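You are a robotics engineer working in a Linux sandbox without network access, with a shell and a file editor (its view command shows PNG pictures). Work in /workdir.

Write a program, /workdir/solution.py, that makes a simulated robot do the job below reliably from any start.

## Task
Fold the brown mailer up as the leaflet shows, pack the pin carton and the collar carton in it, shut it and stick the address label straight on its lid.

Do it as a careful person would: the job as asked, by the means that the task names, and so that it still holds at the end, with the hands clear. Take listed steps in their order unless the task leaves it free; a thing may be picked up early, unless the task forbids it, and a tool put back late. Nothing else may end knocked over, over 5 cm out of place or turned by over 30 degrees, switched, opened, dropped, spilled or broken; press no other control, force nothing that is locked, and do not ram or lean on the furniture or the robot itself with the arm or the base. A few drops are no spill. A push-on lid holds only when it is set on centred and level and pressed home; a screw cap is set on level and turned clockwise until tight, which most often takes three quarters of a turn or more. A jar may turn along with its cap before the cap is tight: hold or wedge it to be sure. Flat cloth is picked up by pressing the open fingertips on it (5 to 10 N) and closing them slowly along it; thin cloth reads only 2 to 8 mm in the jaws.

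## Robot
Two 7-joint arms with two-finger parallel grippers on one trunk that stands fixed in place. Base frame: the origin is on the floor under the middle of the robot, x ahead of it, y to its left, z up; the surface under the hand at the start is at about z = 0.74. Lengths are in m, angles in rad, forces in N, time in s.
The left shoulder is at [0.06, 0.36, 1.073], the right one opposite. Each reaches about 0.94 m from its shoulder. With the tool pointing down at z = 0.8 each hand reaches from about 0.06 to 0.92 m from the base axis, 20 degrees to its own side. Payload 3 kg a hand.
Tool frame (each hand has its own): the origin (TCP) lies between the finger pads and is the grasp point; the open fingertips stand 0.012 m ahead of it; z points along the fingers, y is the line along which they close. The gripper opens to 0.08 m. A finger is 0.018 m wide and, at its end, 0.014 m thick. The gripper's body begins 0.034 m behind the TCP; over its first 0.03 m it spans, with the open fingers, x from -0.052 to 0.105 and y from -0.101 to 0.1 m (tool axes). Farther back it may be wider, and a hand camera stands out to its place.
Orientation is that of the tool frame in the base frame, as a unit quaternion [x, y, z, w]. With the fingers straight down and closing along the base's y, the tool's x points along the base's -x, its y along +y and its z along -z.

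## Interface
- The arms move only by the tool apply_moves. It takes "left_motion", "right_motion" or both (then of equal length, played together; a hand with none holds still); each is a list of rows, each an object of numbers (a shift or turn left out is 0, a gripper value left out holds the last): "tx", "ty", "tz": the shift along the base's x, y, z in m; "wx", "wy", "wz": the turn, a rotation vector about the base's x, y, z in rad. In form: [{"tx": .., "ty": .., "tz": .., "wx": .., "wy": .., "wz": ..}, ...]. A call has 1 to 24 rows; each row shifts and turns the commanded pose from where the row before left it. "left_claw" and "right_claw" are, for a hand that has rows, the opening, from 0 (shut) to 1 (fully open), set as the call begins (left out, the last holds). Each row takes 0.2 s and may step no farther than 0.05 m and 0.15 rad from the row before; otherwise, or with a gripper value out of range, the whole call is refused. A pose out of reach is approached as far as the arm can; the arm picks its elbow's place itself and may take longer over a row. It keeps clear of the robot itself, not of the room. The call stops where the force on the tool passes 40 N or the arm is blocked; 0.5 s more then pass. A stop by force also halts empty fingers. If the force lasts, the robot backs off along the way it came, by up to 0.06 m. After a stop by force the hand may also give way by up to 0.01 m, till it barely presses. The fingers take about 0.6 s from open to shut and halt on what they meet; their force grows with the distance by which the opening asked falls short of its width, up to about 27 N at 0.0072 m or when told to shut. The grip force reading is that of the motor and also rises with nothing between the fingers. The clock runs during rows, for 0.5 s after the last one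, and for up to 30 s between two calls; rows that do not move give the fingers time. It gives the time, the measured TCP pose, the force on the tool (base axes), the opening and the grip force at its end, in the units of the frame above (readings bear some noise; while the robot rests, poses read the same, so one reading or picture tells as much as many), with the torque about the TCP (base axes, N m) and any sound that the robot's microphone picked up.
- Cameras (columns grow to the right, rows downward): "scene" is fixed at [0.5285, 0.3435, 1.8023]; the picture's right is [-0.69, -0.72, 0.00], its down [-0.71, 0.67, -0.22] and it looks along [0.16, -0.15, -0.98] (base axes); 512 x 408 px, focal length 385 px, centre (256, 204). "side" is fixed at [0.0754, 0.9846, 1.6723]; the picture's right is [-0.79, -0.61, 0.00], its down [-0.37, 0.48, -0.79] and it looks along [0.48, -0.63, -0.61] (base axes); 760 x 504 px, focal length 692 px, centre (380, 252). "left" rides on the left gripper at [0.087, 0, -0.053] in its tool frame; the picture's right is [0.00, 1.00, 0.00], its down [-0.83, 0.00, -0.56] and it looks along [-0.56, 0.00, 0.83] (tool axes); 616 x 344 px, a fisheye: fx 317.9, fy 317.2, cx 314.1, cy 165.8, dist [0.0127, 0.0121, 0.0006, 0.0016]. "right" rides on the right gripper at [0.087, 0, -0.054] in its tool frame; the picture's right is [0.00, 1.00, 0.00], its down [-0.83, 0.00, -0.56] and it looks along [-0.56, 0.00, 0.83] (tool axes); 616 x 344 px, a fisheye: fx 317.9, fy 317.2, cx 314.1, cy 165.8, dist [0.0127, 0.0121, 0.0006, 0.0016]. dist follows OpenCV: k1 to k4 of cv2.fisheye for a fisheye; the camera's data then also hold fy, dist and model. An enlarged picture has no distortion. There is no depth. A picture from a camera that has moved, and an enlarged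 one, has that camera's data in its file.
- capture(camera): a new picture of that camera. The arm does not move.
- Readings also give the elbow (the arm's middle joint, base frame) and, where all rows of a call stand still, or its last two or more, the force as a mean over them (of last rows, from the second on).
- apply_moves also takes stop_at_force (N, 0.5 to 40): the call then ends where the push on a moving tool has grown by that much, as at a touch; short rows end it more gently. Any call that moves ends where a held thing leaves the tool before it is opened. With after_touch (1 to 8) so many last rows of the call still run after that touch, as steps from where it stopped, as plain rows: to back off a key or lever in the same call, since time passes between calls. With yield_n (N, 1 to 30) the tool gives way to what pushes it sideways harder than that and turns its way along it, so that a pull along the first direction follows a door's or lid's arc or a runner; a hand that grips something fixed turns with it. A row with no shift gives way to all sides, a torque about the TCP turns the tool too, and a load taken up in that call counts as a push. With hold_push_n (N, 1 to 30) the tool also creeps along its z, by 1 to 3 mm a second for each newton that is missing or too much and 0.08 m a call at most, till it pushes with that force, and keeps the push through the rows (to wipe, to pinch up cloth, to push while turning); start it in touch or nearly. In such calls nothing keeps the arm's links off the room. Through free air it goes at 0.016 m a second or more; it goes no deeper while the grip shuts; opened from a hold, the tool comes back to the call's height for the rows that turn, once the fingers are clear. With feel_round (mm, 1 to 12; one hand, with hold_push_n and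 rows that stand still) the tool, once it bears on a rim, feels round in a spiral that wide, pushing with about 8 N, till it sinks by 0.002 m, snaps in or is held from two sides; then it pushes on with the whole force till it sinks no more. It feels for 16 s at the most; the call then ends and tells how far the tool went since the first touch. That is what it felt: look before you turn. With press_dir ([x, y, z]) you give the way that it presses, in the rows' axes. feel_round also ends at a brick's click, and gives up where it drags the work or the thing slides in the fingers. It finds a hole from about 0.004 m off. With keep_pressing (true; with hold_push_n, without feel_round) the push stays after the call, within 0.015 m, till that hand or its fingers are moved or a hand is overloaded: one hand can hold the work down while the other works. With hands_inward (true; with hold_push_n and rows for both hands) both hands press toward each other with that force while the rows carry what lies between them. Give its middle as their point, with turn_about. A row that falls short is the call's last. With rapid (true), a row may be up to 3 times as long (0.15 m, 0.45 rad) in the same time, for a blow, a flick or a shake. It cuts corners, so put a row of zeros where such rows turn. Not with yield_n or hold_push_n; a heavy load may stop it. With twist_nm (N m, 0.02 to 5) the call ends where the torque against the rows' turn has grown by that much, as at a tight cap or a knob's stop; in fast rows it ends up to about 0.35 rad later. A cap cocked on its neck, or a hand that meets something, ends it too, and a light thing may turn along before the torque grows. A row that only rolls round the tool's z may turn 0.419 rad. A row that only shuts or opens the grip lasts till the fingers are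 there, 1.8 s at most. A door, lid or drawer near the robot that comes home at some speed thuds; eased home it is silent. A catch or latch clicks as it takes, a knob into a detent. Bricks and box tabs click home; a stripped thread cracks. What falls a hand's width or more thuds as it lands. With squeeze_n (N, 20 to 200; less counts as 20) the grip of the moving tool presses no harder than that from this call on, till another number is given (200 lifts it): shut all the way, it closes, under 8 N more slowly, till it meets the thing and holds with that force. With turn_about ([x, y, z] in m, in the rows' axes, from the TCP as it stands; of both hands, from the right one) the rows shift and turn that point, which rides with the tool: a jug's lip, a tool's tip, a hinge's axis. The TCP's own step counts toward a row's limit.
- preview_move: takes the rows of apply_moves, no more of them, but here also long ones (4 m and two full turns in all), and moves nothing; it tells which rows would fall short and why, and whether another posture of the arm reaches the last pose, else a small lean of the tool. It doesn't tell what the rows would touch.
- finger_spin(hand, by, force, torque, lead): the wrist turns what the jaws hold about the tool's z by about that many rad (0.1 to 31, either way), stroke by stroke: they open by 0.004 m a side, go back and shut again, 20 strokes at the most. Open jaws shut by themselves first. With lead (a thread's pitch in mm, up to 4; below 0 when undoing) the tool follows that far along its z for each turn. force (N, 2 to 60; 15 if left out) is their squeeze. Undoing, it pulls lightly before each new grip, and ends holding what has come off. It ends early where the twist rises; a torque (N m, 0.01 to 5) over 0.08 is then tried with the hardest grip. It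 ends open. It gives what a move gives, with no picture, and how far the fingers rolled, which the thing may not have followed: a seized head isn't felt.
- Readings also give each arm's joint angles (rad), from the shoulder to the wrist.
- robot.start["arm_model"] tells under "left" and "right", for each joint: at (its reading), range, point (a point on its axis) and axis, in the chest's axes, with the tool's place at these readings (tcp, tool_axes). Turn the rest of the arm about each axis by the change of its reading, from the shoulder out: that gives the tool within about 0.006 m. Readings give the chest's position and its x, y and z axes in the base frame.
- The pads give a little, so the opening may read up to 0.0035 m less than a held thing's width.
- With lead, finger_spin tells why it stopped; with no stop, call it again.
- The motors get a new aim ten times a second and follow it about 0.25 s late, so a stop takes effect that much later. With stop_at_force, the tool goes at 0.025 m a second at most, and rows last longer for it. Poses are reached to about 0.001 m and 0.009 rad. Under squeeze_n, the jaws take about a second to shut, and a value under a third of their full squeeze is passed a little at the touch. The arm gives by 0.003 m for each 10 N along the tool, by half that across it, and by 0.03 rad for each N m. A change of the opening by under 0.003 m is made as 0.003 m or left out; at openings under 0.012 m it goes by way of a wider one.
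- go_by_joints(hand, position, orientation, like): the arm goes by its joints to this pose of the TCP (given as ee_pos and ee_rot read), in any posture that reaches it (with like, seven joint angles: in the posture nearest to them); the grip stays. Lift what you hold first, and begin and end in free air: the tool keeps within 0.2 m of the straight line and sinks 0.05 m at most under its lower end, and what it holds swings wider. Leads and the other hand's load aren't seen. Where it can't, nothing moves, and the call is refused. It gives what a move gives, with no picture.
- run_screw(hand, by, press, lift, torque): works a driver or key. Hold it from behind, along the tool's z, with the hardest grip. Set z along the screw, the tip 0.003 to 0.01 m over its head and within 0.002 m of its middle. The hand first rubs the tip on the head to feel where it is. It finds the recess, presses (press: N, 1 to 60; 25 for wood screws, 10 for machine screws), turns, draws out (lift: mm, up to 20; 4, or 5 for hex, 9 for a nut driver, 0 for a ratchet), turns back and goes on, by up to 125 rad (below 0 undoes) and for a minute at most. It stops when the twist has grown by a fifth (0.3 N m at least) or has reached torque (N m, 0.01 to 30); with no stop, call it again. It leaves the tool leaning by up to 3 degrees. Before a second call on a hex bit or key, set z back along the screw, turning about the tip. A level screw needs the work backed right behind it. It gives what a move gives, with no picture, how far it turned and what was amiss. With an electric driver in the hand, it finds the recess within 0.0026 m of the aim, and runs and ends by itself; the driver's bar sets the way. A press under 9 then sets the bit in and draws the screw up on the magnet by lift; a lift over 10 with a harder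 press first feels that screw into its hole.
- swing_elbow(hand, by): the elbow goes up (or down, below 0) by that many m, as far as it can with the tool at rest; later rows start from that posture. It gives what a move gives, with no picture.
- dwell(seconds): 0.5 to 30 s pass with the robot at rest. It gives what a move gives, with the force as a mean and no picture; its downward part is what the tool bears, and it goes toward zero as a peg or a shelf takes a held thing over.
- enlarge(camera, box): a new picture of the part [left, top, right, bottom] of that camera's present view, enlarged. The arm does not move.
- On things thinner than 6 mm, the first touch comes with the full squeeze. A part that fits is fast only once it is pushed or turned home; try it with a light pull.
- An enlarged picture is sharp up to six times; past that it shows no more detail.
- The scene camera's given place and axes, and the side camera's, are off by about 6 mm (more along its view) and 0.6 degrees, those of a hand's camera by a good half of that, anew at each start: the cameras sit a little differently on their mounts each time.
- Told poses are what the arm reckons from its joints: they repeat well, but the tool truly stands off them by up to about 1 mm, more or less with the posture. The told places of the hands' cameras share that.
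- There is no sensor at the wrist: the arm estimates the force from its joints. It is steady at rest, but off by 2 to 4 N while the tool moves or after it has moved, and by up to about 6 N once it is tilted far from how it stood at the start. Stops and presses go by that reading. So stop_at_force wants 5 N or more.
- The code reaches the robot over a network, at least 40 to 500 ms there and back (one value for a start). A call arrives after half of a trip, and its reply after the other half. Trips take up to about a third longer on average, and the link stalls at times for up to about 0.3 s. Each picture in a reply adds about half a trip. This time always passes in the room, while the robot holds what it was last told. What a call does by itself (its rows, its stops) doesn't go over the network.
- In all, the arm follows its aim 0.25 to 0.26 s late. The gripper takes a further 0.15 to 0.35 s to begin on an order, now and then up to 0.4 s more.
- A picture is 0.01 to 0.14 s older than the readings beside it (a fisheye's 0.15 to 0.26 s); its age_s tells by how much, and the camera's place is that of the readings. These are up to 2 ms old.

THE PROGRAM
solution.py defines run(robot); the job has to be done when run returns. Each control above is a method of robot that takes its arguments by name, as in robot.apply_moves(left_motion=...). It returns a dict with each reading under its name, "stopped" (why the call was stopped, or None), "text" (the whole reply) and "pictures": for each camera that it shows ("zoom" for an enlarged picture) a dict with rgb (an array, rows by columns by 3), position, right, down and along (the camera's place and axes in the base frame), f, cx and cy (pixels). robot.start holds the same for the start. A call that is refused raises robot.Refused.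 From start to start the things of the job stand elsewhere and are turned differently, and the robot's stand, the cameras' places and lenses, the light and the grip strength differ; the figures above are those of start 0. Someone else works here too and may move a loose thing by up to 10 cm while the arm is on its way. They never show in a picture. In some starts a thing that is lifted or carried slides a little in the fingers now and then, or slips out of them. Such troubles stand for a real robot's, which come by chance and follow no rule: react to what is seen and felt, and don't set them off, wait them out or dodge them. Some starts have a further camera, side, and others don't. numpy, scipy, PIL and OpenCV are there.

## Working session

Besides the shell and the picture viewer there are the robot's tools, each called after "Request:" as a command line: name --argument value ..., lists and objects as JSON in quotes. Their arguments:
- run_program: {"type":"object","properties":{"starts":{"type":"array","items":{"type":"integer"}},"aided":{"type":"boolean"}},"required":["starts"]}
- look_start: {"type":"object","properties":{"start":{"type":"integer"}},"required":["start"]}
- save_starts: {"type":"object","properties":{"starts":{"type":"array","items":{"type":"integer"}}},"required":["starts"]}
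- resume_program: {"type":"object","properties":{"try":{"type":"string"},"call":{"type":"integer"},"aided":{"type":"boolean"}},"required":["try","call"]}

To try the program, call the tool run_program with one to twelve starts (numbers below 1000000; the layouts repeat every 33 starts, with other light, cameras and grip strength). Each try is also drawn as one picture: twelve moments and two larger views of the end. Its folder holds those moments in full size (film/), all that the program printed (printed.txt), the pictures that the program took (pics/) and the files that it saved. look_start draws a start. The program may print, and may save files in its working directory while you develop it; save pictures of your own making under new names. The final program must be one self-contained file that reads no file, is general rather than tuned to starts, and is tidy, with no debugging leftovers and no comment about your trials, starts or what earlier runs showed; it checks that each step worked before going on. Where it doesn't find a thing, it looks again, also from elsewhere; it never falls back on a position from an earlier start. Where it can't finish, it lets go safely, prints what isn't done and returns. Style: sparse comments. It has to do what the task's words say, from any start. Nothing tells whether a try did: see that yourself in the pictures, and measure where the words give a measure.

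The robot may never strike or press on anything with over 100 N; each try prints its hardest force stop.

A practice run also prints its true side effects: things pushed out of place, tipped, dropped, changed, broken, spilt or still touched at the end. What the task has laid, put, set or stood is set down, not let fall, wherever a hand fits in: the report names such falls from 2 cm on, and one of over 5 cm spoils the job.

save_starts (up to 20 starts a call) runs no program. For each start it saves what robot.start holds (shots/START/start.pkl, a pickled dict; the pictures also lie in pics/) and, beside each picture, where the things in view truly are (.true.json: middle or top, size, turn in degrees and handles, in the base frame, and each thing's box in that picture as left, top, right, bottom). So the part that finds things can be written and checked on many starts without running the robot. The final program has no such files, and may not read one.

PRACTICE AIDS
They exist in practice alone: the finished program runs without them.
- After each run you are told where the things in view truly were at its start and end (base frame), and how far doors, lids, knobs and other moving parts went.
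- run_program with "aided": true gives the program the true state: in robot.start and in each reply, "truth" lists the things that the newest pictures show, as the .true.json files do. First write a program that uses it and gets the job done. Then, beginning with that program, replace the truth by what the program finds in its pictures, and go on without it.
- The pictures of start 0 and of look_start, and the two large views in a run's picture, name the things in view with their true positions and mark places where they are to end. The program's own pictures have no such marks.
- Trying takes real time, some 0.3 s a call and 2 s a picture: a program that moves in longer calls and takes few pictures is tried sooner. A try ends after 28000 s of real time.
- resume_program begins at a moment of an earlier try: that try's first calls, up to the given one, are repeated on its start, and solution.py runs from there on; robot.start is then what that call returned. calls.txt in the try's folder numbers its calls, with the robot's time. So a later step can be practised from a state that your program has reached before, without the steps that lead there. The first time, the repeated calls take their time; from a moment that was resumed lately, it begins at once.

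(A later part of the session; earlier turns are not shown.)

```bash
cd /workdir; cat src/d_plan.py; cat src/e_steps.py
```

```text
def rectangle(x0, x1, y0, y1):
    return np.array([(x0, y0, 0), (x1, y0, 0), (x1, y1, 0), (x0, y1, 0)], float)


def rim(pieces, step=15):
    """Points along the outlines of these pieces, seen from above."""
    points = []
    for piece in pieces:
        hull = cv2.convexHull(piece[:, :2].astype(np.float32))[:, 0]
        for a, b in zip(hull, np.roll(hull, -1, 0)):
            points += list(np.linspace(a, b, 2 + int(np.linalg.norm(b - a) / step))[:-1])
    return np.array(points) @ [1, 1j]


def placed(points, places):
    """Points (as complex numbers) of a frame at each of these (x, y, yaw)."""
    places = np.asarray(places, float)
    return (places[..., :2] @ [1, 1j])[..., None] + np.exp(1j * np.radians(places[..., 2:])) * points


def place_of(frame):
    return np.r_[frame.origin[:2], frame.yaw]


FLAT_BLANK = mailer_pieces(WORLD, {})
HAND_RIM = rim([rectangle(-32, 32, -100, 100), rectangle(-52, 105, -20, 20)])

# What the mailer and the hands take up while the long walls are raised, and after that.
FIRST_ROOM = rim(FLAT_BLANK + [rectangle(-105, 105, -245, 0)])
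SECOND_ROOM = rim([rectangle(-275, 275, -130, 140), rectangle(-345, 345, -85, -35)])


class Table:
    """The table's front edge, and how far each spot is from the things that have to stay where they are."""

    def __init__(self, views, loose):
        green = np.max([view.mapped(view.green) for view in views], 0) > 0.5
        parts, sizes = cv2.connectedComponentsWithStats(grown(green, -2).astype(np.uint8))[1:3]
        top = grown(parts == 1 + sizes[1:, cv2.CC_STAT_AREA].argmax(), 2)
        self.edge = np.percentile(MAP[top.argmax(0), 0, 0][top.any(0)], 25)
        taken = ~top & ~grown(on_map(loose), 5) & (MAP[..., 0] > self.edge + 20)
        taken = grown(grown(taken, -4), 4).astype(np.uint8)
        self.room = MAP_STEP * (cv2.distanceTransform(1 - taken, cv2.DIST_L2, 5)
                                - cv2.distanceTransform(taken, cv2.DIST_L2, 5))

    def clearance(self, points, places):
        spots = placed(points, places)
        return self.room[cells(np.stack([spots.real, spots.imag], -1))].min(-1)

    def work_place(self, room, yaw, xs, y):
        """The frame, as near as may be to the first of xs and to y, at which this much room is free."""
        places = np.array([(x, side, yaw) for x in xs for side in np.arange(-60, 330, 10)])
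        cost = (np.hypot(places[:, 0] - xs[0], places[:, 1] - y)
                + np.maximum(20 - self.clearance(room, places), 0) ** 2)
        return frame_at(places[cost.argmin()])

    def route(self, pieces, pivot, start, goal):
        """Places along a way from start to goal: over to a roomy spot, round about the pivot, and on."""
        def line(a, b):
            length = np.linalg.norm((np.subtract(b, a)) * [1, 1, 3])
            return np.linspace(a, b, 2 + int(length / 12))[1:]

        points, first, last = rim(pieces) - 1j * pivot, start.point([0, pivot, 0])[:2], goal.point([0, pivot, 0])[:2]
        spots = [first, last] + [(x, y) for x in self.edge + np.arange(130, 300, 20) for y in range(-100, 400, 25)]
        turn = wrap(goal.yaw - start.yaw)
        ways = [np.vstack([[(*first, start.yaw)], line((*first, start.yaw), (*spot, start.yaw)),
                           line((*spot, start.yaw), (*spot, yaw)), line((*spot, yaw), (*last, yaw))])
                for spot in spots if spot[0] > self.edge + 75
                for yaw in {start.yaw + turn, start.yaw + turn - 360 * np.sign(turn) * (abs(turn) > 120)}]
        way = min(ways, key=lambda w: len(w) + (np.maximum(20 - self.clearance(points, w), 0) ** 2).sum() / 40)
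        origins = placed(np.array([-1j * pivot]), way)[:, 0]
        return np.c_[origins.real, origins.imag, way[:, 2]]


SIDE_HAND = {1: "right", -1: "left"}

# Inner corners of the blank: x, y and the way out of them. Two opposite ones hold it on all sides.
NOOK_PAIRS = [((s * 133, 53.5, s, 1), (-s * 133, -53.5, -s, -1)) for s in (1, -1)] + [
    ((s * 72.7, 209, s, 1), (-s * 133, -53.5, -s, -1)) for s in (1, -1)]


def in_nook(nook, place, camera, gap):
    """Where the shut fingers stand in a nook of the blank."""
    x, y, out_x, out_y = nook
    along, across = abs(cos(camera - place[2])), abs(sin(camera - place[2]))
    return frame_at(place).point([x + out_x * (9 * along + 14 * across + gap),
                                  y + out_y * (9 * across + 14 * along + gap), 0])


def best_cage(arms, table, way):
    """The nooks for each hand and the hands' bearing that take the blank farthest, and that part of the way."""
    options = []
    for pair in NOOK_PAIRS:
        for nooks in (dict(zip(HANDS, pair)), dict(zip(HANDS, pair[::-1]))):
            for camera in (180, 150, 210, 120, 240):
                tips = {hand: np.array([in_nook(nooks[hand], place, camera, 4)[:2] for place in way]) for hand in HANDS}
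                spare = [(tips["left"] - tips["right"])[:, 1] / 4]
                for hand, xy in tips.items():
                    spare.append(CAGE_REACH - np.linalg.norm(xy - 1000 * arms.chains[hand].points[0][:2], axis=1))
                    spare.append(table.clearance(HAND_RIM, np.c_[xy, np.full(len(xy), camera)]))
                spare = np.minimum.accumulate(np.min(spare, 0))
                count = int((spare > 0).sum())
                if count > 1 and min(tips[hand][0, 0] for hand in HANDS) > table.edge + 5:
                    options.append((count + min(spare[count - 1], 50) / 10 - abs(camera - 180) / 30, count, nooks, camera))
    if not options:
        raise Failed("the hands find no hold on the blank")
    _, count, nooks, camera = max(options, key=lambda option: option[0])
    return nooks, camera, way[:count]


def slide_blank(arms, nooks, camera, way, unmoved):
    def pose(hand, place, gap, z):
        return WORLD.pose(np.r_[in_nook(nooks[hand], place, camera, gap)[:2], z], hand_rot(camera))

    for hand in HANDS:
        arms.ready(hand, [pose(hand, way[0], 6, TABLE_Z + 80)] + [pose(hand, p, 2, TABLE_Z) for p in way[::4]])
        arms.go(hand, pose(hand, way[0], 6, TABLE_Z + 80), jaws=0, rest=1)
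    unmoved()
    level = {}
    for hand in HANDS:
        arms.go(hand, pose(hand, way[0], 6, TABLE_Z + 8), speed=100, rest=1)
        arms.touch_down(hand, 14, TABLE_Z)
        level[hand] = arms.at(hand)[2] + 1.3
        arms.go(hand, pose(hand, way[0], 6, level[hand]))
    arms.move({hand: pose(hand, way[0], 1.5, level[hand]) for hand in HANDS}, speed=20)
    if arms.move({hand: [pose(hand, place, 1.5, level[hand]) for place in way] for hand in HANDS},
                 speed=25, stop_at_force=10):
        arms.move({hand: pose(hand, way[-1], 5, level[hand] + 1) for hand in HANDS}, speed=20)
    arms.move({hand: arms.shifted(hand, [0, 0, 100]) for hand in HANDS}, speed=100)


def hold_down(arms, hand, pose_at, force, opening, unmoved):
    """Presses the blank to the table; pose_at(z) is the hand's pose at that height."""
    arms.ready(hand, [pose_at(130), pose_at(3)])
    arms.go(hand, pose_at(130), jaws=opening, rest=1)
    unmoved()
    arms.go(hand, pose_at(9), rest=1)
    arms.touch_down(hand, 12, TABLE_Z + 3)
    arms.press(hand, force)


def lift_edge(arms, hand, hinge, end, pose_at):
    """Raises a flat panel by friction on its cut edge, then gets the fingertips under it.

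    pose_at(out, z, lean) is the pose with the fingertips' edge that far out from the box's middle.
    """
    def on_arc(beyond, a):
        r = end - hinge + beyond
        return pose_at(hinge + r * cos(a), level + r * sin(a), 0)

    def under(a, lean, depth, overlap):
        r = end - hinge - overlap
        return pose_at(hinge + r * cos(a) - depth * sin(lean), 1.5 + r * sin(a) - depth * cos(lean), lean)

    arms.go(hand, pose_at(end + 6, 7, 0), speed=100, rest=1)
    arms.touch_down(hand, 13, TABLE_Z)
    level = arms.at(hand)[2] - TABLE_Z + 0.3
    arms.go(hand, [on_arc(3, 0), on_arc(-6.5, 0)], speed=10, rest=1)
    arms.go(hand, [on_arc(-6.5, a) for a in range(7, 43, 7)], speed=15, rest=3)
    arms.go(hand, [on_arc(19, 42), pose_at(end + 9, 25, 15), under(12, 15, 9, -7)], speed=50)
    arms.go(hand, [under(12, 15, 9, 4.5), under(20, 25, 10, 4.5), under(30, 30, 12, 3.5), under(38, 30, 15, 2.5)],
            speed=20)


def overfold(arms, hand, behind, first):
    """Card springs back, so a wall is pushed far past upright and held there."""
    arms.go(hand, [behind(a) for a in range(first, 141, 10)], speed=40)
    arms.go(hand, [behind(a) for a in range(144, 157, 3)], speed=15)
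    arms.wait(4)
    arms.go(hand, [behind(a) for a in range(150, 69, -10)], speed=40)


def fold_front(arms, box, unmoved):
    def pose_at(out, z, lean):
        return box.pose([0, -out, z], hand_rot(-90, lean), TIP_AHEAD)

    def behind(a):
        lean = np.interp(a, [30, 60, 90, 150], [30, 45, 50, 35])
        return pose_at(HALF_Y + 50 * cos(a) + 1.5 * sin(a), 1.5 + 50 * sin(a) - 1.5 * cos(a), lean)

    hold_down(arms, "left", lambda z: box.pose([0, 44, z], hand_rot(90, 30), TIP_BEHIND), 25, 60, unmoved)
    arms.ready("right", [pose_at(125, 100, 0), pose_at(125, 0, 0), behind(40), behind(90), behind(156)])
    arms.go("right", pose_at(125, 100, 0), jaws=48)
    lift_edge(arms, "right", HALF_Y, FRONT_Y, pose_at)
    overfold(arms, "right", behind, 40)
    arms.go("right", [pose_at(100, 60, 40), pose_at(110, 130, 0)])
    arms.rise("left", 100)


def fold_back(arms, box, unmoved):
    """The tuck and the lid are lifted first; the fingers then pass under them to the back wall."""
    def pose_at(out, z, lean):
        return box.pose([0, out, z], hand_rot(90, lean), TIP_AHEAD)

    def behind(a):
        lean = np.interp(a, [90, 150], [50, 35])
        return pose_at(HALF_Y + 52 * cos(a) + 1.5 * sin(a), 1.5 + 52 * sin(a) - 1.5 * cos(a), lean)

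    swing = [pose_at(*p) for p in ((242, 49, 35), (220, 101, 40), (168, 156, 45), (116, 181, 45))]
    round_under = [pose_at(*p) for p in ((170, 158, 45), (225, 120, 45), (245, 100, 45), (240, 47, 45), (185, 28, 45),
                                         (120, 30, 46), (95, 38, 50), (70, 50, 52))]
    hold_down(arms, "right", lambda z: box.pose([-156, 0, z], hand_rot(180, 30), TIP_BEHIND), 30, 70, unmoved)
    arms.ready("left", [pose_at(280, 100, 0), pose_at(280, 0, 0)] + swing + round_under + [behind(156)])
    arms.go("left", pose_at(280, 100, 0), jaws=40)
    lift_edge(arms, "left", TUCK_Y, END_Y, pose_at)
    arms.go("left", swing, speed=70)
    arms.wait(3)
    arms.go("left", round_under, speed=60)
    overfold(arms, "left", behind, 80)
    arms.go("left", [pose_at(170, 70, 45), pose_at(200, 150, 0)])
    arms.rise("right", 100)


def wall_pinch(box, s, z, lean):
    return box.pose([s * 52, -HALF_Y - 1, z], hand_rot(90 - 90 * s, lean))


def pinch_wall(arms, hand, over, pose, thickness, unmoved, then=()):
    arms.ready(hand, [over, pose, *then])
    arms.go(hand, over, jaws=38, rest=1)
    unmoved()
    arms.go(hand, pose, speed=80, rest=1)
    if not thickness - 3 < arms.pinch(hand) < thickness + 4:
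        raise Mishap("the fingers missed the wall")


def hold_front(arms, box, s, unmoved, lean=35, then=()):
    """Takes the front wall from its end on side s."""
    pinch_wall(arms, SIDE_HAND[s], wall_pinch(box, s, 130, lean), wall_pinch(box, s, 48, lean), 4, unmoved, then)


def leave_wall(arms, hand, away=(0, 0, 60)):
    arms.open(hand, 34)
    arms.go(hand, arms.shifted(hand, away))


def drag_box(arms, box, way, unmoved):
    path = [wall_pinch(frame_at(place), -1, 48.5, 0) for place in way]
    hold_front(arms, box, -1, unmoved, 0, path[::4])
    arms.go("left", path, speed=60, spin=25, rest=2)
    leave_wall(arms, "left")


def start_back_ear(arms, box, s):
    """Pushes the back ear out from under the lid's wing, where an upright hand can't get at it."""
    def pose(out, y, z=28):
        return box.pose([s * out, y, z], hand_rot(90 - 90 * s, 40, 90 - 105 * s), TIP_AHEAD)

    hand = SIDE_HAND[s]
    arms.ready(hand, [pose(190, 36, 130), pose(114, 36), pose(104, -6)])
    arms.go(hand, pose(190, 36, 130), jaws=80)
    arms.go(hand, [pose(150, 36), pose(114, 36)], speed=80)
    arms.go(hand, pose(114, 20), speed=30)
    arms.go(hand, [pose(112, 8), pose(104, -8), pose(98, -12)], speed=30, jaws=40)
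    arms.wait(3)
    arms.go(hand, [pose(112, 5), pose(150, 5), pose(190, 0, 130)], speed=80)


def fold_ear(arms, box, s, end):
    """end is 1 for the back ear and -1 for the front ear."""
    def behind(a):
        lean = np.interp(a, [25, 60, 90], [28, 22, 16]) if end > 0 else 0
        off = 1.5 + 7 * abs(sin(a)) + 9 * abs(cos(a))
        tip = [s * (EAR_X + 37 * cos(a) + off * sin(a)), end * (HALF_Y + 1 - 37 * sin(a) + off * cos(a)), 28 + 4 * end]
        return box.pose(tip, hand_rot(-90, lean), (0, s * 47, 12))

    def beside(a, out, y, z):
        p, q = behind(a)
        return p + box.rot.apply([s * out, y, z]), q

    hand = SIDE_HAND[s]
    first, peak = (25, 155) if end > 0 else (-35, 147)
    arms.ready(hand, [beside(first, 30, -20, 100)] + [behind(a) for a in (first, 60, 100, peak)])
    arms.go(hand, beside(first, 30, -20, 100), jaws=80)
    arms.go(hand, [beside(first, 25 * (end > 0), 0, 0), behind(first)], speed=80)
    arms.go(hand, [behind(a) for a in np.linspace(first, peak, 14)], speed=40)
    arms.wait(4)
    arms.go(hand, [behind(a) for a in range(peak - 15, 59, -15)], speed=50)
    arms.go(hand, beside(60, 30, -20 * (end > 0), 110))


def fold_ears(arms, box, s, unmoved):
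    hold_front(arms, box, -s, unmoved)
    start_back_ear(arms, box, s)
    fold_ear(arms, box, s, 1)
    fold_ear(arms, box, s, -1)
    leave_wall(arms, SIDE_HAND[-s])


def raise_side(arms, box, s, unmoved):
    def pose_at(out, z, lean):
        return box.pose([s * out, -60, z], hand_rot(90 - 90 * s, lean), TIP_AHEAD)

    def behind(a):
        return pose_at(HALF_X + 116 * cos(a), 1.5 + 116 * sin(a), np.interp(a, [20, 50], [33, 45]))

    hand, holder = SIDE_HAND[s], SIDE_HAND[-s]
    hold_front(arms, box, -s, unmoved)
    arms.press(holder, 20)
    arms.ready(hand, [pose_at(230, 100, 0), pose_at(230, 5, 0), pose_at(205, 25, 30), behind(60), behind(105)])
    arms.go(hand, pose_at(230, 100, 0), jaws=64)
    lift_edge(arms, hand, INNER_X - 2, END_X, pose_at)
    arms.go(hand, [behind(a) for a in np.linspace(20, 104, 9)], speed=60)
    arms.wait(3)
    arms.go(hand, [behind(a) for a in (90, 75, 60, 45)] + [pose_at(215, 110, 40)], speed=70)
    leave_wall(arms, holder)


def square_back(arms, box, s):
    """Draws the back wall upright by the tuck, so that its ear lies fully inside the side wall."""
    def pose(y, z):
        return box.pose([s * 50, y, z], hand_rot(90 - 90 * s))

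    hand = SIDE_HAND[s]
    arms.ready(hand, [pose(68, 250), pose(-8, 195)])
    arms.go(hand, [pose(68, 250), pose(68, 195)], jaws=80, speed=100)
    arms.go(hand, pose(-8, 195), speed=60, rest=3)
    arms.go(hand, pose(45, 195), speed=25)
    arms.go(hand, pose(45, 260))


def astride(box, s, inner, z, opening):
    """The jaws across side wall s, with the inner pad this far from the box's middle."""
    return box.pose([s * (inner + opening / 2), -8, z], hand_rot(-90))


def roll_side(arms, box, s, lean_back, unmoved):
    """Rolls the upright side over the ears and down into the box."""
    def behind(a):
        return astride(box, s, 85 - 36 * sin(a) + np.interp(a, [70, 90], [15.5, 0]), 68 + 36 * cos(a), 80)

    hand, holder = SIDE_HAND[s], SIDE_HAND[-s]
    hold_front(arms, box, -s, unmoved)
    arms.press(holder, 20)
    if lean_back:
        square_back(arms, box, s)
    arms.ready(hand, [astride(box, s, 200, 200, 80), behind(90), astride(box, s, 80, 24, 10)])
    arms.go(hand, [astride(box, s, 200, 200, 80), astride(box, s, 200, 95, 80)], jaws=80)
    arms.go(hand, [astride(box, s, 150, 104, 80), behind(0)], speed=50)
    arms.go(hand, [behind(a) for a in range(15, 91, 15)], speed=30)
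    leave_wall(arms, holder, box.rot.apply([-s * 80, 0, 100]))
    for inner, z, opening in ((50, 66, 52), (52, 45, 52), (56, 30, 40), (68, 24, 24)):
        arms.go(hand, astride(box, s, inner, z, opening), speed=25, jaws=opening)
    seat_tab(arms, box, s)


def seat_tab(arms, box, s):
    """Squeezes the two layers together and pushes the inner one down until its tab clicks into the slot."""
    hand, clicks = SIDE_HAND[s], arms.clicks
    arms.go(hand, astride(box, s, 72, 27, 19), speed=25, jaws=19, rest=1)
    for _ in range(3):
        arms.go(hand, astride(box, s, 77.8, 27, 14), speed=20, jaws=14, rest=3)
        arms.go(hand, astride(box, s, 80, 27, 10), speed=20, jaws=0, rest=7, squeeze_n=20)
        for z in (17, 12, 8, 4):
            arms.move({hand: astride(box, s, 80, z, 10)}, speed=10, rest=2)
            if arms.clicks > clicks or arms.force(hand)[2] > 30:
                break
        if arms.clicks > clicks:
            break
    arms.go(hand, astride(box, s, 65, 14, 40), speed=20, jaws=40, rest=2)
    arms.go(hand, astride(box, s, 65, 130, 40))


def fold_wing(arms, box, s, unmoved):
    def radius(a):
        return np.interp(a, [90, 150], [36, 30])

    def behind(a, opening, r=None):
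        r = r or radius(a)
        y = HALF_Y + 1 - r * sin(a) + 1.5 * cos(a) + np.interp(a, [70, 110], [14, 0]) + opening / 2
        return box.pose([s * (WING_X + r * cos(a) + 5.5 * sin(a)), y, 112], hand_rot(90 - 90 * s, 65))

    hand, holder = SIDE_HAND[s], SIDE_HAND[-s]
    pinch_wall(arms, holder, box.pose([-s * 84.8, -45, 110], hand_rot(-90, 20)),
               box.pose([-s * 84.8, -30, 48], hand_rot(-90, 20)), 9, unmoved)
    arms.press(holder, 15)
    p, q = behind(-15, 70, 100)
    over = p + [0, 0, 60], q
    arms.ready(hand, [over, behind(-15, 70), behind(90, 70), behind(160, 20)])
    arms.go(hand, over, jaws=70)
    arms.go(hand, behind(-25, 70), speed=100)
    arms.go(hand, [behind(a, 70) for a in range(-10, 111, 15)], speed=40)
    for a in (125, 140, 150, 160):
        opening = radius(a) * sin(a) + (13 if a < 145 else 5)
        arms.go(hand, behind(a, opening), speed=30, jaws=opening, rest=2)
    arms.wait(4)
    arms.go(hand, behind(130, 45), speed=30, jaws=45)
    arms.go(hand, [behind(a, 70) for a in (110, 85, 70)], speed=50, jaws=70)
    arms.go(hand, arms.shifted(hand, box.rot.apply([s * 80, 0, 60])))
    leave_wall(arms, holder, box.rot.apply([0, -20, 60]))


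def ridge(lid):
    """(y, z) of the crease between the lid and the tuck."""
    return np.array([HALF_Y + 0.5 - (TUCK_Y - LID_Y) * sin(lid), HEIGHT + (TUCK_Y - LID_Y) * cos(lid)])


def over_lid(box, y, z):
    return box.pose([0, y, z], hand_rot(180))


def fold_tuck(arms, box, unmoved):
    """The palm bears on the tuck's edge, so the lid stays upright."""
    def palm_on_edge(tuck, above=0):
        lid = np.interp(tuck, [17, 85], [0, 5])
        y, z = ridge(lid) + (END_Y - TUCK_Y - 2) * np.array([-sin(lid + tuck), cos(lid + tuck)])
        return over_lid(box, y + 26, z + 1.5 * sin(lid + tuck) - 46 + above)

    arms.ready("left", [palm_on_edge(17, 70), palm_on_edge(85)])
    arms.go("left", palm_on_edge(17, 70), jaws=80, rest=1)
    unmoved()
    arms.go("left", palm_on_edge(17, 10), speed=100, rest=1)
    arms.go("left", [palm_on_edge(a) for a in np.linspace(17, 85, 12)], speed=25)
    arms.wait(4)
    arms.go("left", [palm_on_edge(a) for a in (70, 55, 40)], speed=50)
    arms.rise("left", 60)


def shut_lid(arms, box, unmoved):
    """The fingers straddle the ridge: one swings the lid down, the other keeps the tuck bent past the front wall."""
    def roof(lid, opening):
        front = 66 - lid
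        depth = (opening - 1.5 / cos(front) - 1.5 / cos(lid)) / (sin(front) / cos(front) + sin(lid) / cos(lid))
        y, z = ridge(lid)
        return over_lid(box, y + (depth * sin(lid) + 1.5) / cos(lid) - opening / 2, z - depth)

    y, z = ridge(0) - [6, 0]
    arms.ready("left", [over_lid(box, y, z + 60), roof(30, 38), over_lid(box, -42, 58)])
    arms.go("left", over_lid(box, y, z + 60), jaws=42, rest=2)
    unmoved()
    arms.go("left", over_lid(box, y, z - 7), speed=30)
    for low, high, opening in ((3, 30, 38), (34, 42, 44), (45, 50, 52), (53, 74, 60)):
        arms.go("left", [roof(a, opening) for a in np.linspace(low, high, 6)], speed=30, jaws=opening)
    for y, z, opening in ((-30, 76, 60), (-36, 72, 44), (-42, 68, 32), (-42, 58, 32)):
        arms.go("left", over_lid(box, y, z), speed=15, rest=1, jaws=opening)
    arms.wait(5)
    arms.go("left", over_lid(box, -42, 90), speed=20)
```

```bash
cd /workdir; cat old/w5.py; echo ------; cat old/w6.py; echo ------; cat src/dbg.py; echo -----; cat src/r.py; echo ----; cat dev/build.sh dev/show.sh dev/last.sh; echo ---; cat dev/lay.py; echo; cat dev/p1.py
```

```text
def pack(A, M, name, x):
    t = TRUTH[name]; hand = "left"
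    size = np.array(t['size']) * 1000
    C = Frame(t['centre'][0] * 1000, t['centre'][1] * 1000, 740, t['yaw'])
    if cos(C.yaw - 130) < 0:
        C = Frame(*C.origin, C.yaw + 180)
    pick = lambda z: C.pose([12, 0, z], hand_rot(0))
    put = lambda z, y=-9.5: M.pose([x, y, z], hand_rot(-90))
    A.ready(hand, [pick(100), pick(10)])
    A.move({hand: [pick(60), pick(size[2] - 10)]}, speed=150, jaws={hand: 80}, rest=1)
    A.move({hand: A.aim[hand]}, rest=7, jaws={hand: 0}, squeeze_n=20); rep(A, M, f'gripped {A.width(hand):.1f}', 'bw')
    A.ready(hand, [put(200, -45), put(22)])
    A.move({hand: [put(90, -45), put(85)]}, speed=150)
    A.move({hand: put(24 if x > 0 else 22)}, speed=60, rest=1); rep(A, M, 'down', 'bw lid'); print(M.local(np.array(TRUTH[name]['centre']) * 1000).round(1), TRUTH[name]['yaw'], TRUTH[name]['tilt'])
    A.grip(hand, size[1] + 9)
    A.move({hand: [put(80), put(100, -45)]}); rep(A, M, 'free', 'bw lid'); print(M.local(np.array(TRUTH[name]['centre']) * 1000).round(1), TRUTH[name]['yaw'], TRUTH[name]['tilt'])


def wing_pose(M, s, a, opening, lean=65, r=None):
    """The fingertip nearer the front bears on the back of the wing at this fold."""
    r = np.interp(a, [90, 150], [36, 30]) if r is None else r
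    back = np.interp(a, [70, 110], [14, 0])
    p = [s * (WING_X + r * cos(a) + 5.5 * sin(a)), HALF_Y + 1 - r * sin(a) + 1.5 * cos(a) + back + opening / 2, 112]
    return M.pose(p, hand_rot(90 - 90 * s, lean))


def fold_wing(A, M, s, peak=160):
    hand = SIDE_HAND[s]
    only = 'bw lid tf rlw llw'
    over = wing_pose(M, s, -15, 70, r=100)
    over = over[0] + [0, 0, 60], over[1]
    A.ready(hand, [over] + [wing_pose(M, s, a, 70) for a in (-15, 90)] + [wing_pose(M, s, peak, 20)])
    A.move({hand: over}, jaws={hand: 70})
    A.move({hand: wing_pose(M, s, -25, 70)}, speed=100); rep(A, M, 'start', only)
    for lo, hi in ((-10, 20), (35, 65), (80, 110)):
        A.move({hand: [wing_pose(M, s, a, 70) for a in np.linspace(lo, hi, 3)]}, speed=40); rep(A, M, f'{hi}', only)
    for a in (125, 140, 150, peak):
        w = np.interp(a, [90, 150], [36, 30]) * sin(a) + 5 + (8 if a < 145 else 0)
        A.move({hand: wing_pose(M, s, a, w)}, speed=30, jaws={hand: w}, rest=2); rep(A, M, f'{a}', only)
    A.wait(4); rep(A, M, 'held', only); joints(A)
    A.move({hand: wing_pose(M, s, 130, 45)}, speed=30, jaws={hand: 45})
    A.move({hand: [wing_pose(M, s, a, 70) for a in (110, 85, 70)]}, speed=50, jaws={hand: 70}); rep(A, M, 'back', only)
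    A.move({hand: A.shifted(hand, M.rot.apply([s * 80, 0, 60]))}); rep(A, M, 'free', only)


def take_side(A, M, s):
    hand = SIDE_HAND[s]
    pose = lambda z: M.pose([s * 84.8, -30, z], hand_rot(-90, 20))
    over = M.pose([s * 84.8, -45, 110], hand_rot(-90, 20))
    A.ready(hand, [over, pose(48)])
    A.move({hand: over}, jaws={hand: 36})
    A.move({hand: pose(48)}, speed=80, rest=1)
    return A.grip(hand, 0, rest=6)


def leave_side(A, M, s):
    hand = SIDE_HAND[s]
    A.grip(hand, 36)
    A.sync(hand)
    A.move({hand: A.shifted(hand, M.rot.apply([0, -20, 60]))})


def ridge(lid):
    return np.array([HALF_Y + 0.5 - (TUCK_Y - LID_Y) * sin(lid), HEIGHT + (TUCK_Y - LID_Y) * cos(lid)])


def fold_tuck(A, M, hand):
    only = 'bw lid tf rlw llw'
    pose = lambda y, z: M.pose([0, y, z], hand_rot(180))

    def palm_on_tip(tuck):
        lid = np.interp(tuck, [17, 85], [0, 5])
        y, z = ridge(lid) + (END_Y - TUCK_Y) * np.array([-sin(lid + tuck), cos(lid + tuck)])
        return pose(y + 26, z + 1.5 * sin(lid + tuck) - 46)

    p, q = palm_on_tip(17)
    A.ready(hand, [(p, q), pose(-35, 66)])
    A.move({hand: (p + [0, 0, 8], q)}, jaws={hand: 80}, speed=100, rest=1)
    for lo, hi in ((17, 30), (35, 45), (50, 65), (70, 85)):
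        A.move({hand: [palm_on_tip(a) for a in np.linspace(lo, hi, 3)]}, speed=25); rep(A, M, f'{hi}', only)
    A.wait(4)
    A.move({hand: [palm_on_tip(a) for a in (70, 55, 40)]}, speed=50)
    A.move({hand: A.shifted(hand, [0, 0, 50])}); rep(A, M, 'free', only)


def shut_lid(A, M, hand):
    only = 'bw lid tf rlw llw'
    pose = lambda y, z: M.pose([0, y, z], hand_rot(180))

    def roof(lid, tuck, opening):
        front = 180 - lid - tuck
        depth = (opening - 1.5 / cos(front) - 1.5 / cos(lid)) / (sin(front) / cos(front) + sin(lid) / cos(lid))
        y, z = ridge(lid)
        return pose(y + (depth * sin(lid) + 1.5) / cos(lid) - opening / 2, z - depth)

    y, z = ridge(0)
    A.move({hand: pose(y - 6, z + 50)}, jaws={hand: 42}, rest=2)
    for dz in (20, 0, -7):
        A.move({hand: pose(y - 6, z + dz)}, speed=30); rep(A, M, f'dz{dz}', only)
    for lo, hi, w in ((3, 15, 38), (20, 30, 38), (34, 42, 44), (45, 50, 52), (53, 57, 60), (60, 66, 60)):
        if not A.move({hand: [roof(a, 114, w) for a in np.linspace(lo, hi, 3)]}, speed=30, jaws={hand: w}): return
        rep(A, M, f'{hi}', only)
    for y, z, w in ((-30, 76, 60), (-36, 72, 44), (-42, 68, 32), (-42, 65, 32), (-42, 62, 32), (-42, 58, 32)):
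        A.move({hand: pose(y, z)}, speed=15, rest=1, jaws={hand: w}); rep(A, M, f'z{z} {M.local(A.at(hand))[2]:.1f}', only)
    A.wait(5)
    A.move({hand: pose(-42, 90)}, speed=20); rep(A, M, 'up', only)
    A.move({hand: pose(-42, 200)}); rep(A, M, 'free', only)
------


def label_rot(pitch, skew=0, flip=0):
    """In the label's frame, whose y runs from the free end towards the feeder."""
    return rot("x", -pitch) * rot("z", skew) * hand_rot(180 * flip, 90, -90)


def lab(A, M, tag):
    t = TRUTH['address label']; f = TRUTH['label feeder']
    print(f"[{A.robot.n}] {tag} w={A.width('right'):.1f} F={A.force('right').round(0)} FL={A.force('left').round(0)} tip", M.local(A.at('right')).round(1), 'label', M.local(np.array(t['centre']) * 1000).round(0), wrap(t['yaw'] - M.yaw), t['tilt'], t.get('foot_top_z'), '' if t['n'] == A.robot.n else '?', 'feeder', f['centre'], f['yaw'])


def take_label(A, L, q):
    hand = "right"
    pose = lambda y, z: L.pose([0, y, z], q)
    A.ready(hand, [pose(-70, 130), pose(-55, 15), pose(-24, 0), pose(-40, 80)], upright=False); joints(A)
    look = WORLD.pose([600, -70, 900], hand_rot(90, 35))
    A.ready('left', [look]); A.move({'left': look}, jaws={'left': 80})
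    A.move({hand: [pose(-55, 15), pose(-50, 2)]}, speed=100, jaws={hand: 30})
    A.move({hand: pose(-24, 0)}, speed=40, rest=1); lab(A, L, 'at'); snap(A, 'left', 'l0'); snap(A, 'right', 'r0')
    A.move({hand: A.aim[hand]}, rest=7, jaws={hand: 0}, squeeze_n=20); lab(A, L, 'shut'); snap(A, 'left', 'l1'); snap(A, 'right', 'r1')
    for i, (y, z) in enumerate(((-22, 10), (-20, 22), (-22, 40), (-30, 70))):
        A.move({hand: pose(y, z)}, speed=25, rest=1); lab(A, L, f'{y},{z}'); snap(A, 'left', f'l{i + 2}')
    snap(A, 'right', 'r2'); joints(A)


def lid_z(y):
    return 66 - 0.045 * (HALF_Y - y)


def stick_label(A, M, q, x=17):
    pose = lambda y, h: M.pose([x, y, lid_z(y) + h], q)
    dab = lambda y, h, lean: M.pose([x, y, lid_z(y) + h], hand_rot(90, lean), TIP_BEHIND if lean else TIP)
    A.ready("left", [WORLD.pose([480, 520, 1000], hand_rot(90))])
    A.ready("right", [pose(-40, 200), pose(-10, 36), pose(-18, 14), pose(-70, 60)], upright=False); joints(A)
    A.move({"right": pose(-10, 45)}, speed=100, rest=2); lab(A, M, 'over'); zoom(A, 'side', M.point([0, 0, 70]), 110, 'z0')
    A.move({"right": [pose(-10, 34), pose(-14.5, 24), pose(-17.5, 15)]}, speed=15, rest=2); lab(A, M, 'laid'); zoom(A, 'side', M.point([0, 0, 70]), 110, 'z1')
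    side = dab(50, 60, 25); side = side[0] + M.rot.apply([-150, 0, 0]), side[1]
    A.ready("left", [side, dab(36, 0, 25)])
    A.move({"left": [side, dab(50, 40, 25), dab(36, 5, 25)]}, speed=100, jaws={"left": 16})
    A.touch_down("left", 10); A.press("left", 10); lab(A, M, 'pressed'); zoom(A, 'side', M.point([0, 0, 70]), 110, 'z2')
    A.move({"right": pose(-13, 24)}, speed=20, jaws={"right": 16}, rest=2); lab(A, M, 'open')
    A.move({"right": [pose(-35, 28), pose(-60, 36)]}, speed=20); lab(A, M, 'out'); zoom(A, 'side', M.point([0, 0, 70]), 110, 'z3')
    A.move({"right": pose(-70, 150)})
    A.ready("right", [WORLD.pose([480, -400, 1000], hand_rot(180))])
    A.rise("left", 20); lab(A, M, 'risen')
    for y in (32, 17, 2, -13, -28):
        A.move({"left": [dab(y, 12, 0), dab(y, 3, 0)]}, speed=60)
        A.move({"left": dab(y, -5, 0)}, speed=15, rest=3); lab(A, M, f'dab {y} {M.local(A.at("left"))[2]:.1f}')
        A.move({"left": dab(y, 12, 0)}, speed=60)
    A.ready("left", [WORLD.pose([480, 520, 1000], hand_rot(90))]); A.wait(5); lab(A, M, 'end'); zoom(A, 'side', M.point([0, 0, 70]), 110, 'z4'); zoom(A, 'scene', M.point([0, 0, 70]), 130, 'z5')
------


# ---- dev only
from PIL import Image
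TRUTH = {}
class Spy:
    def __init__(s, robot):
        s._r = robot; s.start = robot.start; s.Refused = robot.Refused; s.n = 0; s._take(robot.start)
    def _take(s, r):
        for t in r.get('truth', []): TRUTH[t['name'].replace('brown mailer ', '')] = dict(t, n=s.n)
    def __getattr__(s, k):
        f = getattr(s._r, k)
        def g(**kw):
            r = f(**kw); s.n += 1; s._take(r)
            if r.get('stopped') and 'stop_at_force' not in kw: print(f'  [{s.n}] STOPPED', r['stopped'][:150])
            if k == 'apply_moves':
                for l in r['text'].split('\n'):
                    if l.strip() and not l.startswith(('time', 'left_', 'right_', 'chest', 'left joints', 'right joints', 'stopped', 'stops so far')): print(f'   [{s.n}]>', l[:200])
            return r
        return g
def true_frame():
    t = TRUTH['brown mailer']; return Frame(t['centre'][0] * 1000, t['centre'][1] * 1000, 740, t['yaw'])
def rep(A, M, tag='', only=None):
    R = M.rot.inv(); f = lambda v: '[' + ' '.join(f'{x:.0f}' for x in v) + ']'
    m = TRUTH['brown mailer']; c = M.local(np.array(m['centre']) * 1000)
    ab = lambda n: ''.join(w[0] for w in n.split()) if n != 'lid' else 'lid'
    hs = [f"{h[0].upper()} e{f(R.apply(A.pose(h)[0] - A.aim[h][0]))} F{f(R.apply(A.force(h)))} w{A.width(h):.0f}" for h in HANDS]
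    ang = ' '.join(f"{ab(n)}={t['now']:.0f}{'' if t['n'] == A.robot.n else '?'}" for n, t in sorted(TRUTH.items()) if 'now' in t and abs(t['now']) > 1.5 and (only is None or ab(n) in only.split()))
    print(f"[{A.robot.n}] {tag} t={A.last['time']:.0f}", *hs, f"M {c[0]:.0f},{c[1]:.0f},{c[2]:.0f} {wrap(m['yaw'] - M.yaw):.0f} t{m['tilt']}", ang)
def snap(A, cam, name):
    p = A.robot.capture(camera=cam)['pictures'][cam]; Image.fromarray(p['rgb']).save(name + '.png'); return p
CAMS = {}
def zoom(A, cam, pt, half, name):
    if cam not in CAMS: CAMS[cam] = A.robot.capture(camera=cam)['pictures'][cam]
    p = CAMS[cam]; d = np.asarray(pt) / 1000 - p['position']; z = d @ p['along']
    u = p['cx'] + p['f'] * (d @ p['right']) / z; v = p['cy'] + p['f'] * (d @ p['down']) / z; h = half / 1000 * p['f'] / z
    H, W = p['rgb'].shape[:2]
    r = A.robot.enlarge(camera=cam, box=[int(max(0, u - h)), int(max(0, v - h * H / W)), int(min(W, u + h)), int(min(H, v + h * H / W))])
    Image.fromarray(r['pictures']['zoom']['rgb']).save(name + '.png')
def done(): print('.\n' * 2 + ' ' * 3000)
def joints(A, tag=''):
    print(tag, *[h[0].upper() + ' ' + ' '.join(f'{v:.2f}' for v in A.last[h + '_joint angles']) for h in HANDS])
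-----


PARK = {"left": WORLD.pose([380, 600, TRAVEL_Z - 12], hand_rot(135)), "right": WORLD.pose([380, -540, TRAVEL_Z - 12], hand_rot(225))}
import pickle, time
def run(robot):
    A = Arms(Spy(robot)); D = {}
    def cap(tag, cam): D[tag, cam] = A.robot.capture(camera=cam)['pictures'][cam]
    def zm(tag, cam, pt, half):
        p = D['park', cam]; d = np.asarray(pt) / 1000 - p['position']; z = d @ p['along']
        u = p['cx'] + p['f'] * (d @ p['right']) / z; v = p['cy'] + p['f'] * (d @ p['down']) / z; h = half / 1000 * p['f'] / z
        H, W = p['rgb'].shape[:2]
        D[tag, cam] = A.robot.enlarge(camera=cam, box=[int(max(0, u - h)), int(max(0, v - h)), int(min(W, u + h)), int(min(H, v + h))])['pictures']['zoom']
    t0 = time.process_time()
    for h in HANDS: A.ready(h, [PARK[h]])
    print('cpu', time.process_time() - t0); joints(A)
    for c in robot.start['pictures']: cap('park', c)
    M = true_frame(); c = M.point([0, 50, 0])
    for cam in ('scene', 'side'):
        if cam in robot.start['pictures']: zm('zoom', cam, c, 260)
    for i, (dx, dy, b) in enumerate(((-170, 170, 180), (0, 190, 90))):
        for h, s in (('left', 1), ('right', -1)):
            A.ready(h, [WORLD.pose([c[0] + dx, c[1] + s * dy, 1048], hand_rot(s * b))])
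        for h in HANDS: cap(f'cal{i}', h)
    A.ready('right', [PARK['right']])
    for n in ('pin carton', 'collar carton'):
        t = TRUTH[n]; yaw = t['yaw'] + 180 * (cos(t['yaw'] - 150) < 0)
        C = Frame(t['centre'][0] * 1000, t['centre'][1] * 1000, 740, yaw)
        try:
            A.ready('left', [C.pose([30, 0, 90], hand_rot(0))]); A.move({'left': C.pose([30, 0, 90], hand_rot(0))}, rest=1); cap(n, 'left')
        except Failed as e: print(n, e)
    A.ready('left', [PARK['left']])
    t = TRUTH['address label']; p = WORLD.pose([t['centre'][0] * 1000 - 30, t['centre'][1] * 1000, 930], hand_rot(180))
    A.ready('right', [p]); A.move({'right': p}, rest=1); cap('label', 'right')
    D['truth'] = TRUTH
    pickle.dump(D, open('data.pkl', 'wb')); print(A.last['time'])
    done()
----
cd /workdir; cat src/a_motion.py src/b_model.py src/dbg.py src/w*.py src/r.py > solution.py; python3 -m py_compile solution.py
d=$(/workdir/dev/last.sh); grep -v '^[ .]*$' $d/printed.txt | cut -c1-230
ls -d /workdir/runs/* | tail -1
---
import json,glob,pickle,numpy as np
def truth(s):
    T={}
    for f in glob.glob(f'/workdir/shots/{s}/pics/*.true.json'):
        for t in json.load(open(f))['things']: T[t['name']]=t
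    return T
def start(s): return pickle.load(open(f'/workdir/shots/{s}/start.pkl','rb'))
if __name__=='__main__':
  for s in range(33):
    T=truth(s); st=start(s)
    f=lambda n:('%4.0f %4.0f %4.0f'%(T[n]['centre'][0]*1e3,T[n]['centre'][1]*1e3,T[n]['yaw']) if n in T else '      ?       ')
    o=[n for n in T if not n.startswith('brown mailer') and n not in ['pin carton','collar carton','label feeder','address label']]
    c=st['pictures']['scene']
    print('%2d'%s,'|'.join(f(n) for n in ['brown mailer','pin carton','collar carton','label feeder']+o[:1]),'| cam',np.round(c['position'],2),round(c['f']),c['rgb'].shape[:2], o[1:])

import sys,pickle,time
for f in ('a_motion','b_model','c_sight'): exec(open(f'/workdir/src/{f}.py').read())
def draw(v,pic,pieces,kind,reach=3,up=2):
    im=cv2.resize(pic['rgb'],None,fx=up,fy=up,interpolation=cv2.INTER_CUBIC)
    W,found,n=v.edges(pieces,kind,reach); P=v.project(v.outline(pieces)[0][:,0]@np.vstack(pieces))
    for u in P: cv2.circle(im,tuple(np.round((u+.5)*up-.5).astype(int)),1,(255,0,255),-1)
    for u in found: cv2.circle(im,tuple(np.round((u+.5)*up-.5).astype(int)),1,(255,255,0),-1)
    return im
CAM=['scene','side','left','right']
def calib(D,keys=None):
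    mounts=np.zeros((4,6)); V={k:View(p,mounts[CAM.index(k[1])]) for k,p in D.items() if k!='truth'}
    v=V['park','scene']
    def stencil(yaw):
        F=Frame(690,150,740,yaw); m=on_map(mailer_pieces(F,{})); return F.origin[:2],m,grown(m,6)&~m
    t0=time.time(); sc,x,y,yaw=search(stencil,range(0,360,4),v.mapped(v.brown)); t1=time.time()
    def shape(x):
        mounts[:]=x[3:].reshape(4,6); return mailer_pieces(Frame(x[0],x[1],740,x[2]),{})
    views=[V[k] for k in keys or V if k[0] in('zoom','cal0','cal1')]
    X,n=fit(views,'card',shape,np.r_[x,y,yaw,np.zeros(24)],np.r_[50,50,20,[6,6,10,.6,.6,.6]*2,[3,3,3,.35,.35,.35]*2],(24,14,8,4,3))
    return V,X,n,sc,t1-t0,time.time()-t1
if __name__=='__main__':
  np.set_printoptions(precision=1,suppress=True,linewidth=200)
  for s in (1,4,12,17,22,26,27,30):
    D=pickle.load(open(f'runs/039_start{s}/data.pkl','rb')); V,X,n,sc,ta,tb=calib(D); t=D['truth']['brown mailer']
    print(s,f'{sc:.2f} n={n} {ta:.1f}s {tb:.1f}s','err',np.r_[X[:2]-np.array(t['centre'][:2])*1000,wrap(X[2]-t['yaw'])],X[3:].reshape(4,6).ravel())
    P=mailer_pieces(Frame(X[0],X[1],740,X[2]),{})
    print('   ',[(k[0][:4]+k[1][:2],len(e[0]),round(float(np.abs(((V[k].project(e[0]@np.vstack(P))-e[1])*e[2]).sum(1)).mean()),2),round(V[k].misfit(P))) for k in V if k[0] in('zoom','cal0','cal1') for e in [V[k].edges(P,'card',3)]])
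    if s==12: cv2.imwrite('dev/a.png',np.hstack([cv2.resize(draw(V[k],D[k],P,'card'),None,fx=688/2/V[k].shape[0],fy=688/2/V[k].shape[0]) for k in [('zoom','scene'),('cal1','left')]])[...,::-1])
```

View /workdir/start0/pics/000_scene.png

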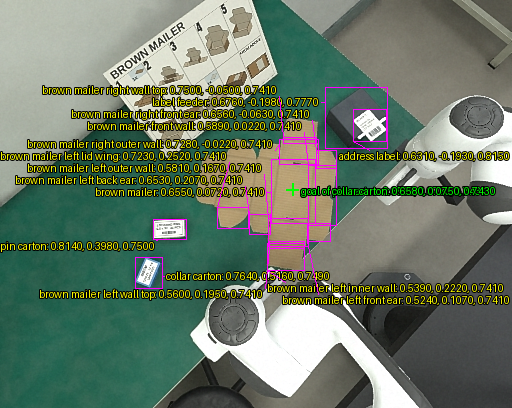

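View /workdir/start0/pics/000_side.png

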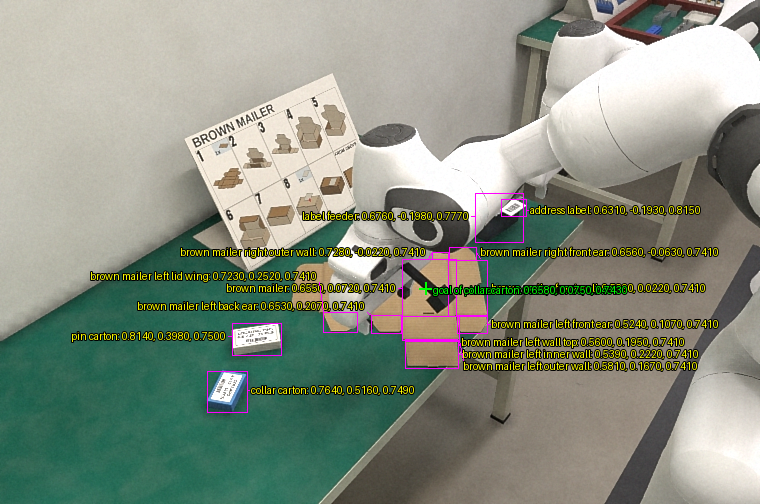

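```bash
cd /workdir; python3 dev/lay.py | cut -c1-110; ls runs | head -80 | tr '\n' ' '; ls pics; ls runs/001*/ runs/001*/pics | head -40
```

```text
 0  655   72  -52| 814  398 -130| 764  516  116| 676 -198  -97 | cam [0.53 0.34 1.8 ] 385 (408, 512) []
 1  500  -35  119| 412  279 -164| 696  303  -18| 481 -369  -86 | cam [0.1  0.   1.75] 436 (408, 512) []
 2  637  240 -171| 539  488   40| 634  409   93|      ?        | cam [0.48 0.09 1.82] 433 (408, 512) []
 3  609  137 -115| 682  469  -78| 784  421  118|      ?        | cam [0.33 0.02 1.76] 431 (408, 512) []
 4  617  -47  149| 542  286   29| 516  395   51|      ?        | cam [0.71 0.15 1.8 ] 488 (408, 512) []
 5  599   22 -107| 521  267  110| 749  346  139| 659 -224 -124 | cam [0.49 0.39 1.69] 475 (408, 512) []
 6  513   49 -108| 611  304  -82| 604  448   35|      ?        | cam [0.28 0.02 1.73] 470 (408, 512) []
 7  582    1  -99| 525  266   53| 665  375  124| 715 -382 -100 | cam [ 0.41 -0.01  1.79] 376 (408, 512) []
 8  588   51   -1| 532  484 -138| 434  456  104| 621 -245  -90 | cam [0.2  0.15 2.14] 560 (408, 512) []
 9  630  128   94| 581  402 -166| 743  406   87| 612 -236  -79 | cam [ 0.41 -0.01  1.81] 314 (408, 512) []
10  641  169  151| 637  461   51| 741  361   44|      ?        | cam [0.47 0.14 1.84] 424 (408, 512) []
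11  620  120 -124| 600  490   36| 768  419  150|      ?        | cam [ 0.43 -0.02  1.79] 422 (408, 512) []
12  508   77  -73| 564  371   -6| 746  293 -119| 653 -278  -98 | cam [0.25 0.08 1.72] 453 (408, 512) []
13  531 -104  -22| 482  311  -90| 575  305   40| 515 -334  -50 | cam [ 0.27 -0.22  1.79] 465 (408, 512) []
14  603  239  -73| 760  581  121| 644  453  -80| 678 -194  -95 | cam [0.49 0.07 1.82] 318 (408, 512) []
15  483   77  -62| 494  377   22| 623  404  180| 677 -228  -76 | cam [ 0.25 -0.19  2.08] 560 (408, 512) []
16  489   67 -105| 475  474 -140| 687  289  -47| 527 -203  -73 | cam [ 0.33 -0.15  1.77] 422 (408, 512) []
17  762   17   79| 678  360  104| 625  223   50| 806 -329  -83 | cam [0.45 0.2  1.74] 380 (408, 512) []
18  581   -4  -91| 771  396 -111| 664  344 -103| 705 -317  -76 | cam [ 0.53 -0.05  1.81] 409 (408, 512) []
19  569   86  167| 495  419 -113| 642  264  175|      ?        | cam [0.33 0.29 1.78] 533 (408, 512) []
20  579   40 -162| 508  348  -19| 666  304  103| 634 -327  -55 | cam [ 0.66 -0.07  1.81] 370 (408, 512) []
21  561   55 -104| 636  404 -104| 757  262  137| 688 -314  -81 | cam [ 0.32 -0.21  2.11] 541 (408, 512) []
22  638  187  -35| 531  405 -151| 796  471 -180| 652 -144  -75 | cam [0.46 0.02 1.77] 520 (408, 512) []
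23  517  -37 -132| 448  312 -155| 462  183  148| 678 -380 -115 | cam [ 0.25 -0.07  1.8 ] 406 (408, 512) []
24  647   74  109| 621  402  172| 479  260 -150| 640 -231  -61 | cam [0.69 0.1  1.78] 420 (408, 512) []
25  534   -7  -75| 581  300   58| 480  336 -125|      ?        | cam [0.28 0.05 1.76] 455 (408, 512) []
26  586  -28   42| 771  272  159| 596  242   73|      ?        | cam [ 0.51 -0.02  1.79] 422 (408, 512) []
27  539 -177  -34| 460  176  136| 665  209   32| 682 -396 -101| 892   43  -91 | cam [ 0.58 -0.13  1.79] 328 (4
28  579  -11  -34| 591  329   95| 555  467   70| 559 -253 -102 | cam [0.39 0.21 1.81] 308 (408, 512) []
29  549  140  141| 556  499  -60| 578  396 -171|      ?        | cam [0.45 0.12 1.81] 414 (408, 512) []
30  639  178  124| 568  478  -89| 938  340  -26| 688 -122  -74 | cam [0.77 0.17 1.81] 424 (408, 512) []
31  671   37  142| 644  329   32| 752  261 -151| 668 -352  -81 | cam [ 0.39 -0.02  1.79] 449 (408, 512) []
32  525  106  147| 667  398   56| 465  355  161| 734 -331  -60 | cam [ 0.26 -0.03  1.81] 404 (408, 512) []
003_start2 004_start2 005_start18 006_start18 007_start18 008_start18 009_start18 010_start18 011_start20 012_start20 013_start20 014_start20 015_start20 016_start20 017_start20 018_start8 019_start8 020_start8 021_start8 022_start8 023_start8 024_start8 025_start8 026_start8 027_start8 028_start8 029_start8 030_start8 031_start8 032_start8 033_start8 034_start8 035_start8 036_start8 037_start8 038_start8 039_start1 039_start12 039_start17 039_start22 039_start26 039_start27 039_start30 039_start4 ls: cannot access 'runs/001*/': No such file or directory
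ls: cannot access 'runs/001*/pics': No such file or directory
```

```bash
cd /workdir; ls runs/003_start2 runs/003_start2/pics runs/004_start2 runs/038_start8 | head -80; cat shots/0/pics/000_scene.true.json | python3 -c "
import json,sys
d=json.load(sys.stdin)
for k in d:
    if k!='things': print(k,d[k])
for t in d['things']:
    if not t['name'].startswith('brown mailer '): print(t)
"
```

```text
runs/003_start2:
calls.txt
film
film.png
pics
printed.txt
solution.py

runs/003_start2/pics:
000_left.json
000_left.png
000_right.json
000_right.png
000_scene.json
000_scene.png
000_side.json
000_side.png
001_zoom.json
001_zoom.png

runs/004_start2:
calls.txt
film
film.png
pics
printed.txt
solution.py
z_blank.png
z_blankA.png
z_blankB.png
z_feed.png
z_leaf.png
z_leafA.png
z_leafB.png
zooms.pkl

runs/038_start8:
calls.txt
film
film.png
pics
printed.txt
solution.py
z0.png
z1.png
z2.png
z3.png
z4.png
z5.png
time_s 0.0
{'name': 'brown mailer', 'centre': [0.655, 0.072, 0.741], 'size': [0.176, 0.103, 0.003], 'yaw': -52.0, 'tilt': 0, 'foot_top_z': [0.74, 0.743], 'box': [271, 159, 315, 223]}
{'name': 'pin carton', 'centre': [0.814, 0.398, 0.75], 'size': [0.086, 0.048, 0.02], 'yaw': -130.0, 'tilt': 0, 'foot_top_z': [0.74, 0.76], 'box': [153, 219, 186, 239]}
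{'name': 'collar carton', 'centre': [0.764, 0.516, 0.749], 'size': [0.07, 0.044, 0.019], 'yaw': 116.0, 'tilt': 0, 'foot_top_z': [0.74, 0.759], 'box': [135, 257, 162, 288]}
{'name': 'address label', 'centre': [0.631, -0.193, 0.815], 'size': [0.056, 0.076, 0.0], 'yaw': -97.0, 'tilt': 0, 'foot_top_z': [0.815, 0.816], 'box': [353, 109, 386, 141]}
{'name': 'label feeder', 'centre': [0.676, -0.198, 0.777], 'size': [0.12, 0.118, 0.075], 'yaw': -97.0, 'tilt': 0, 'foot_top_z': [0.74, 0.815], 'box': [325, 87, 387, 148]}
```

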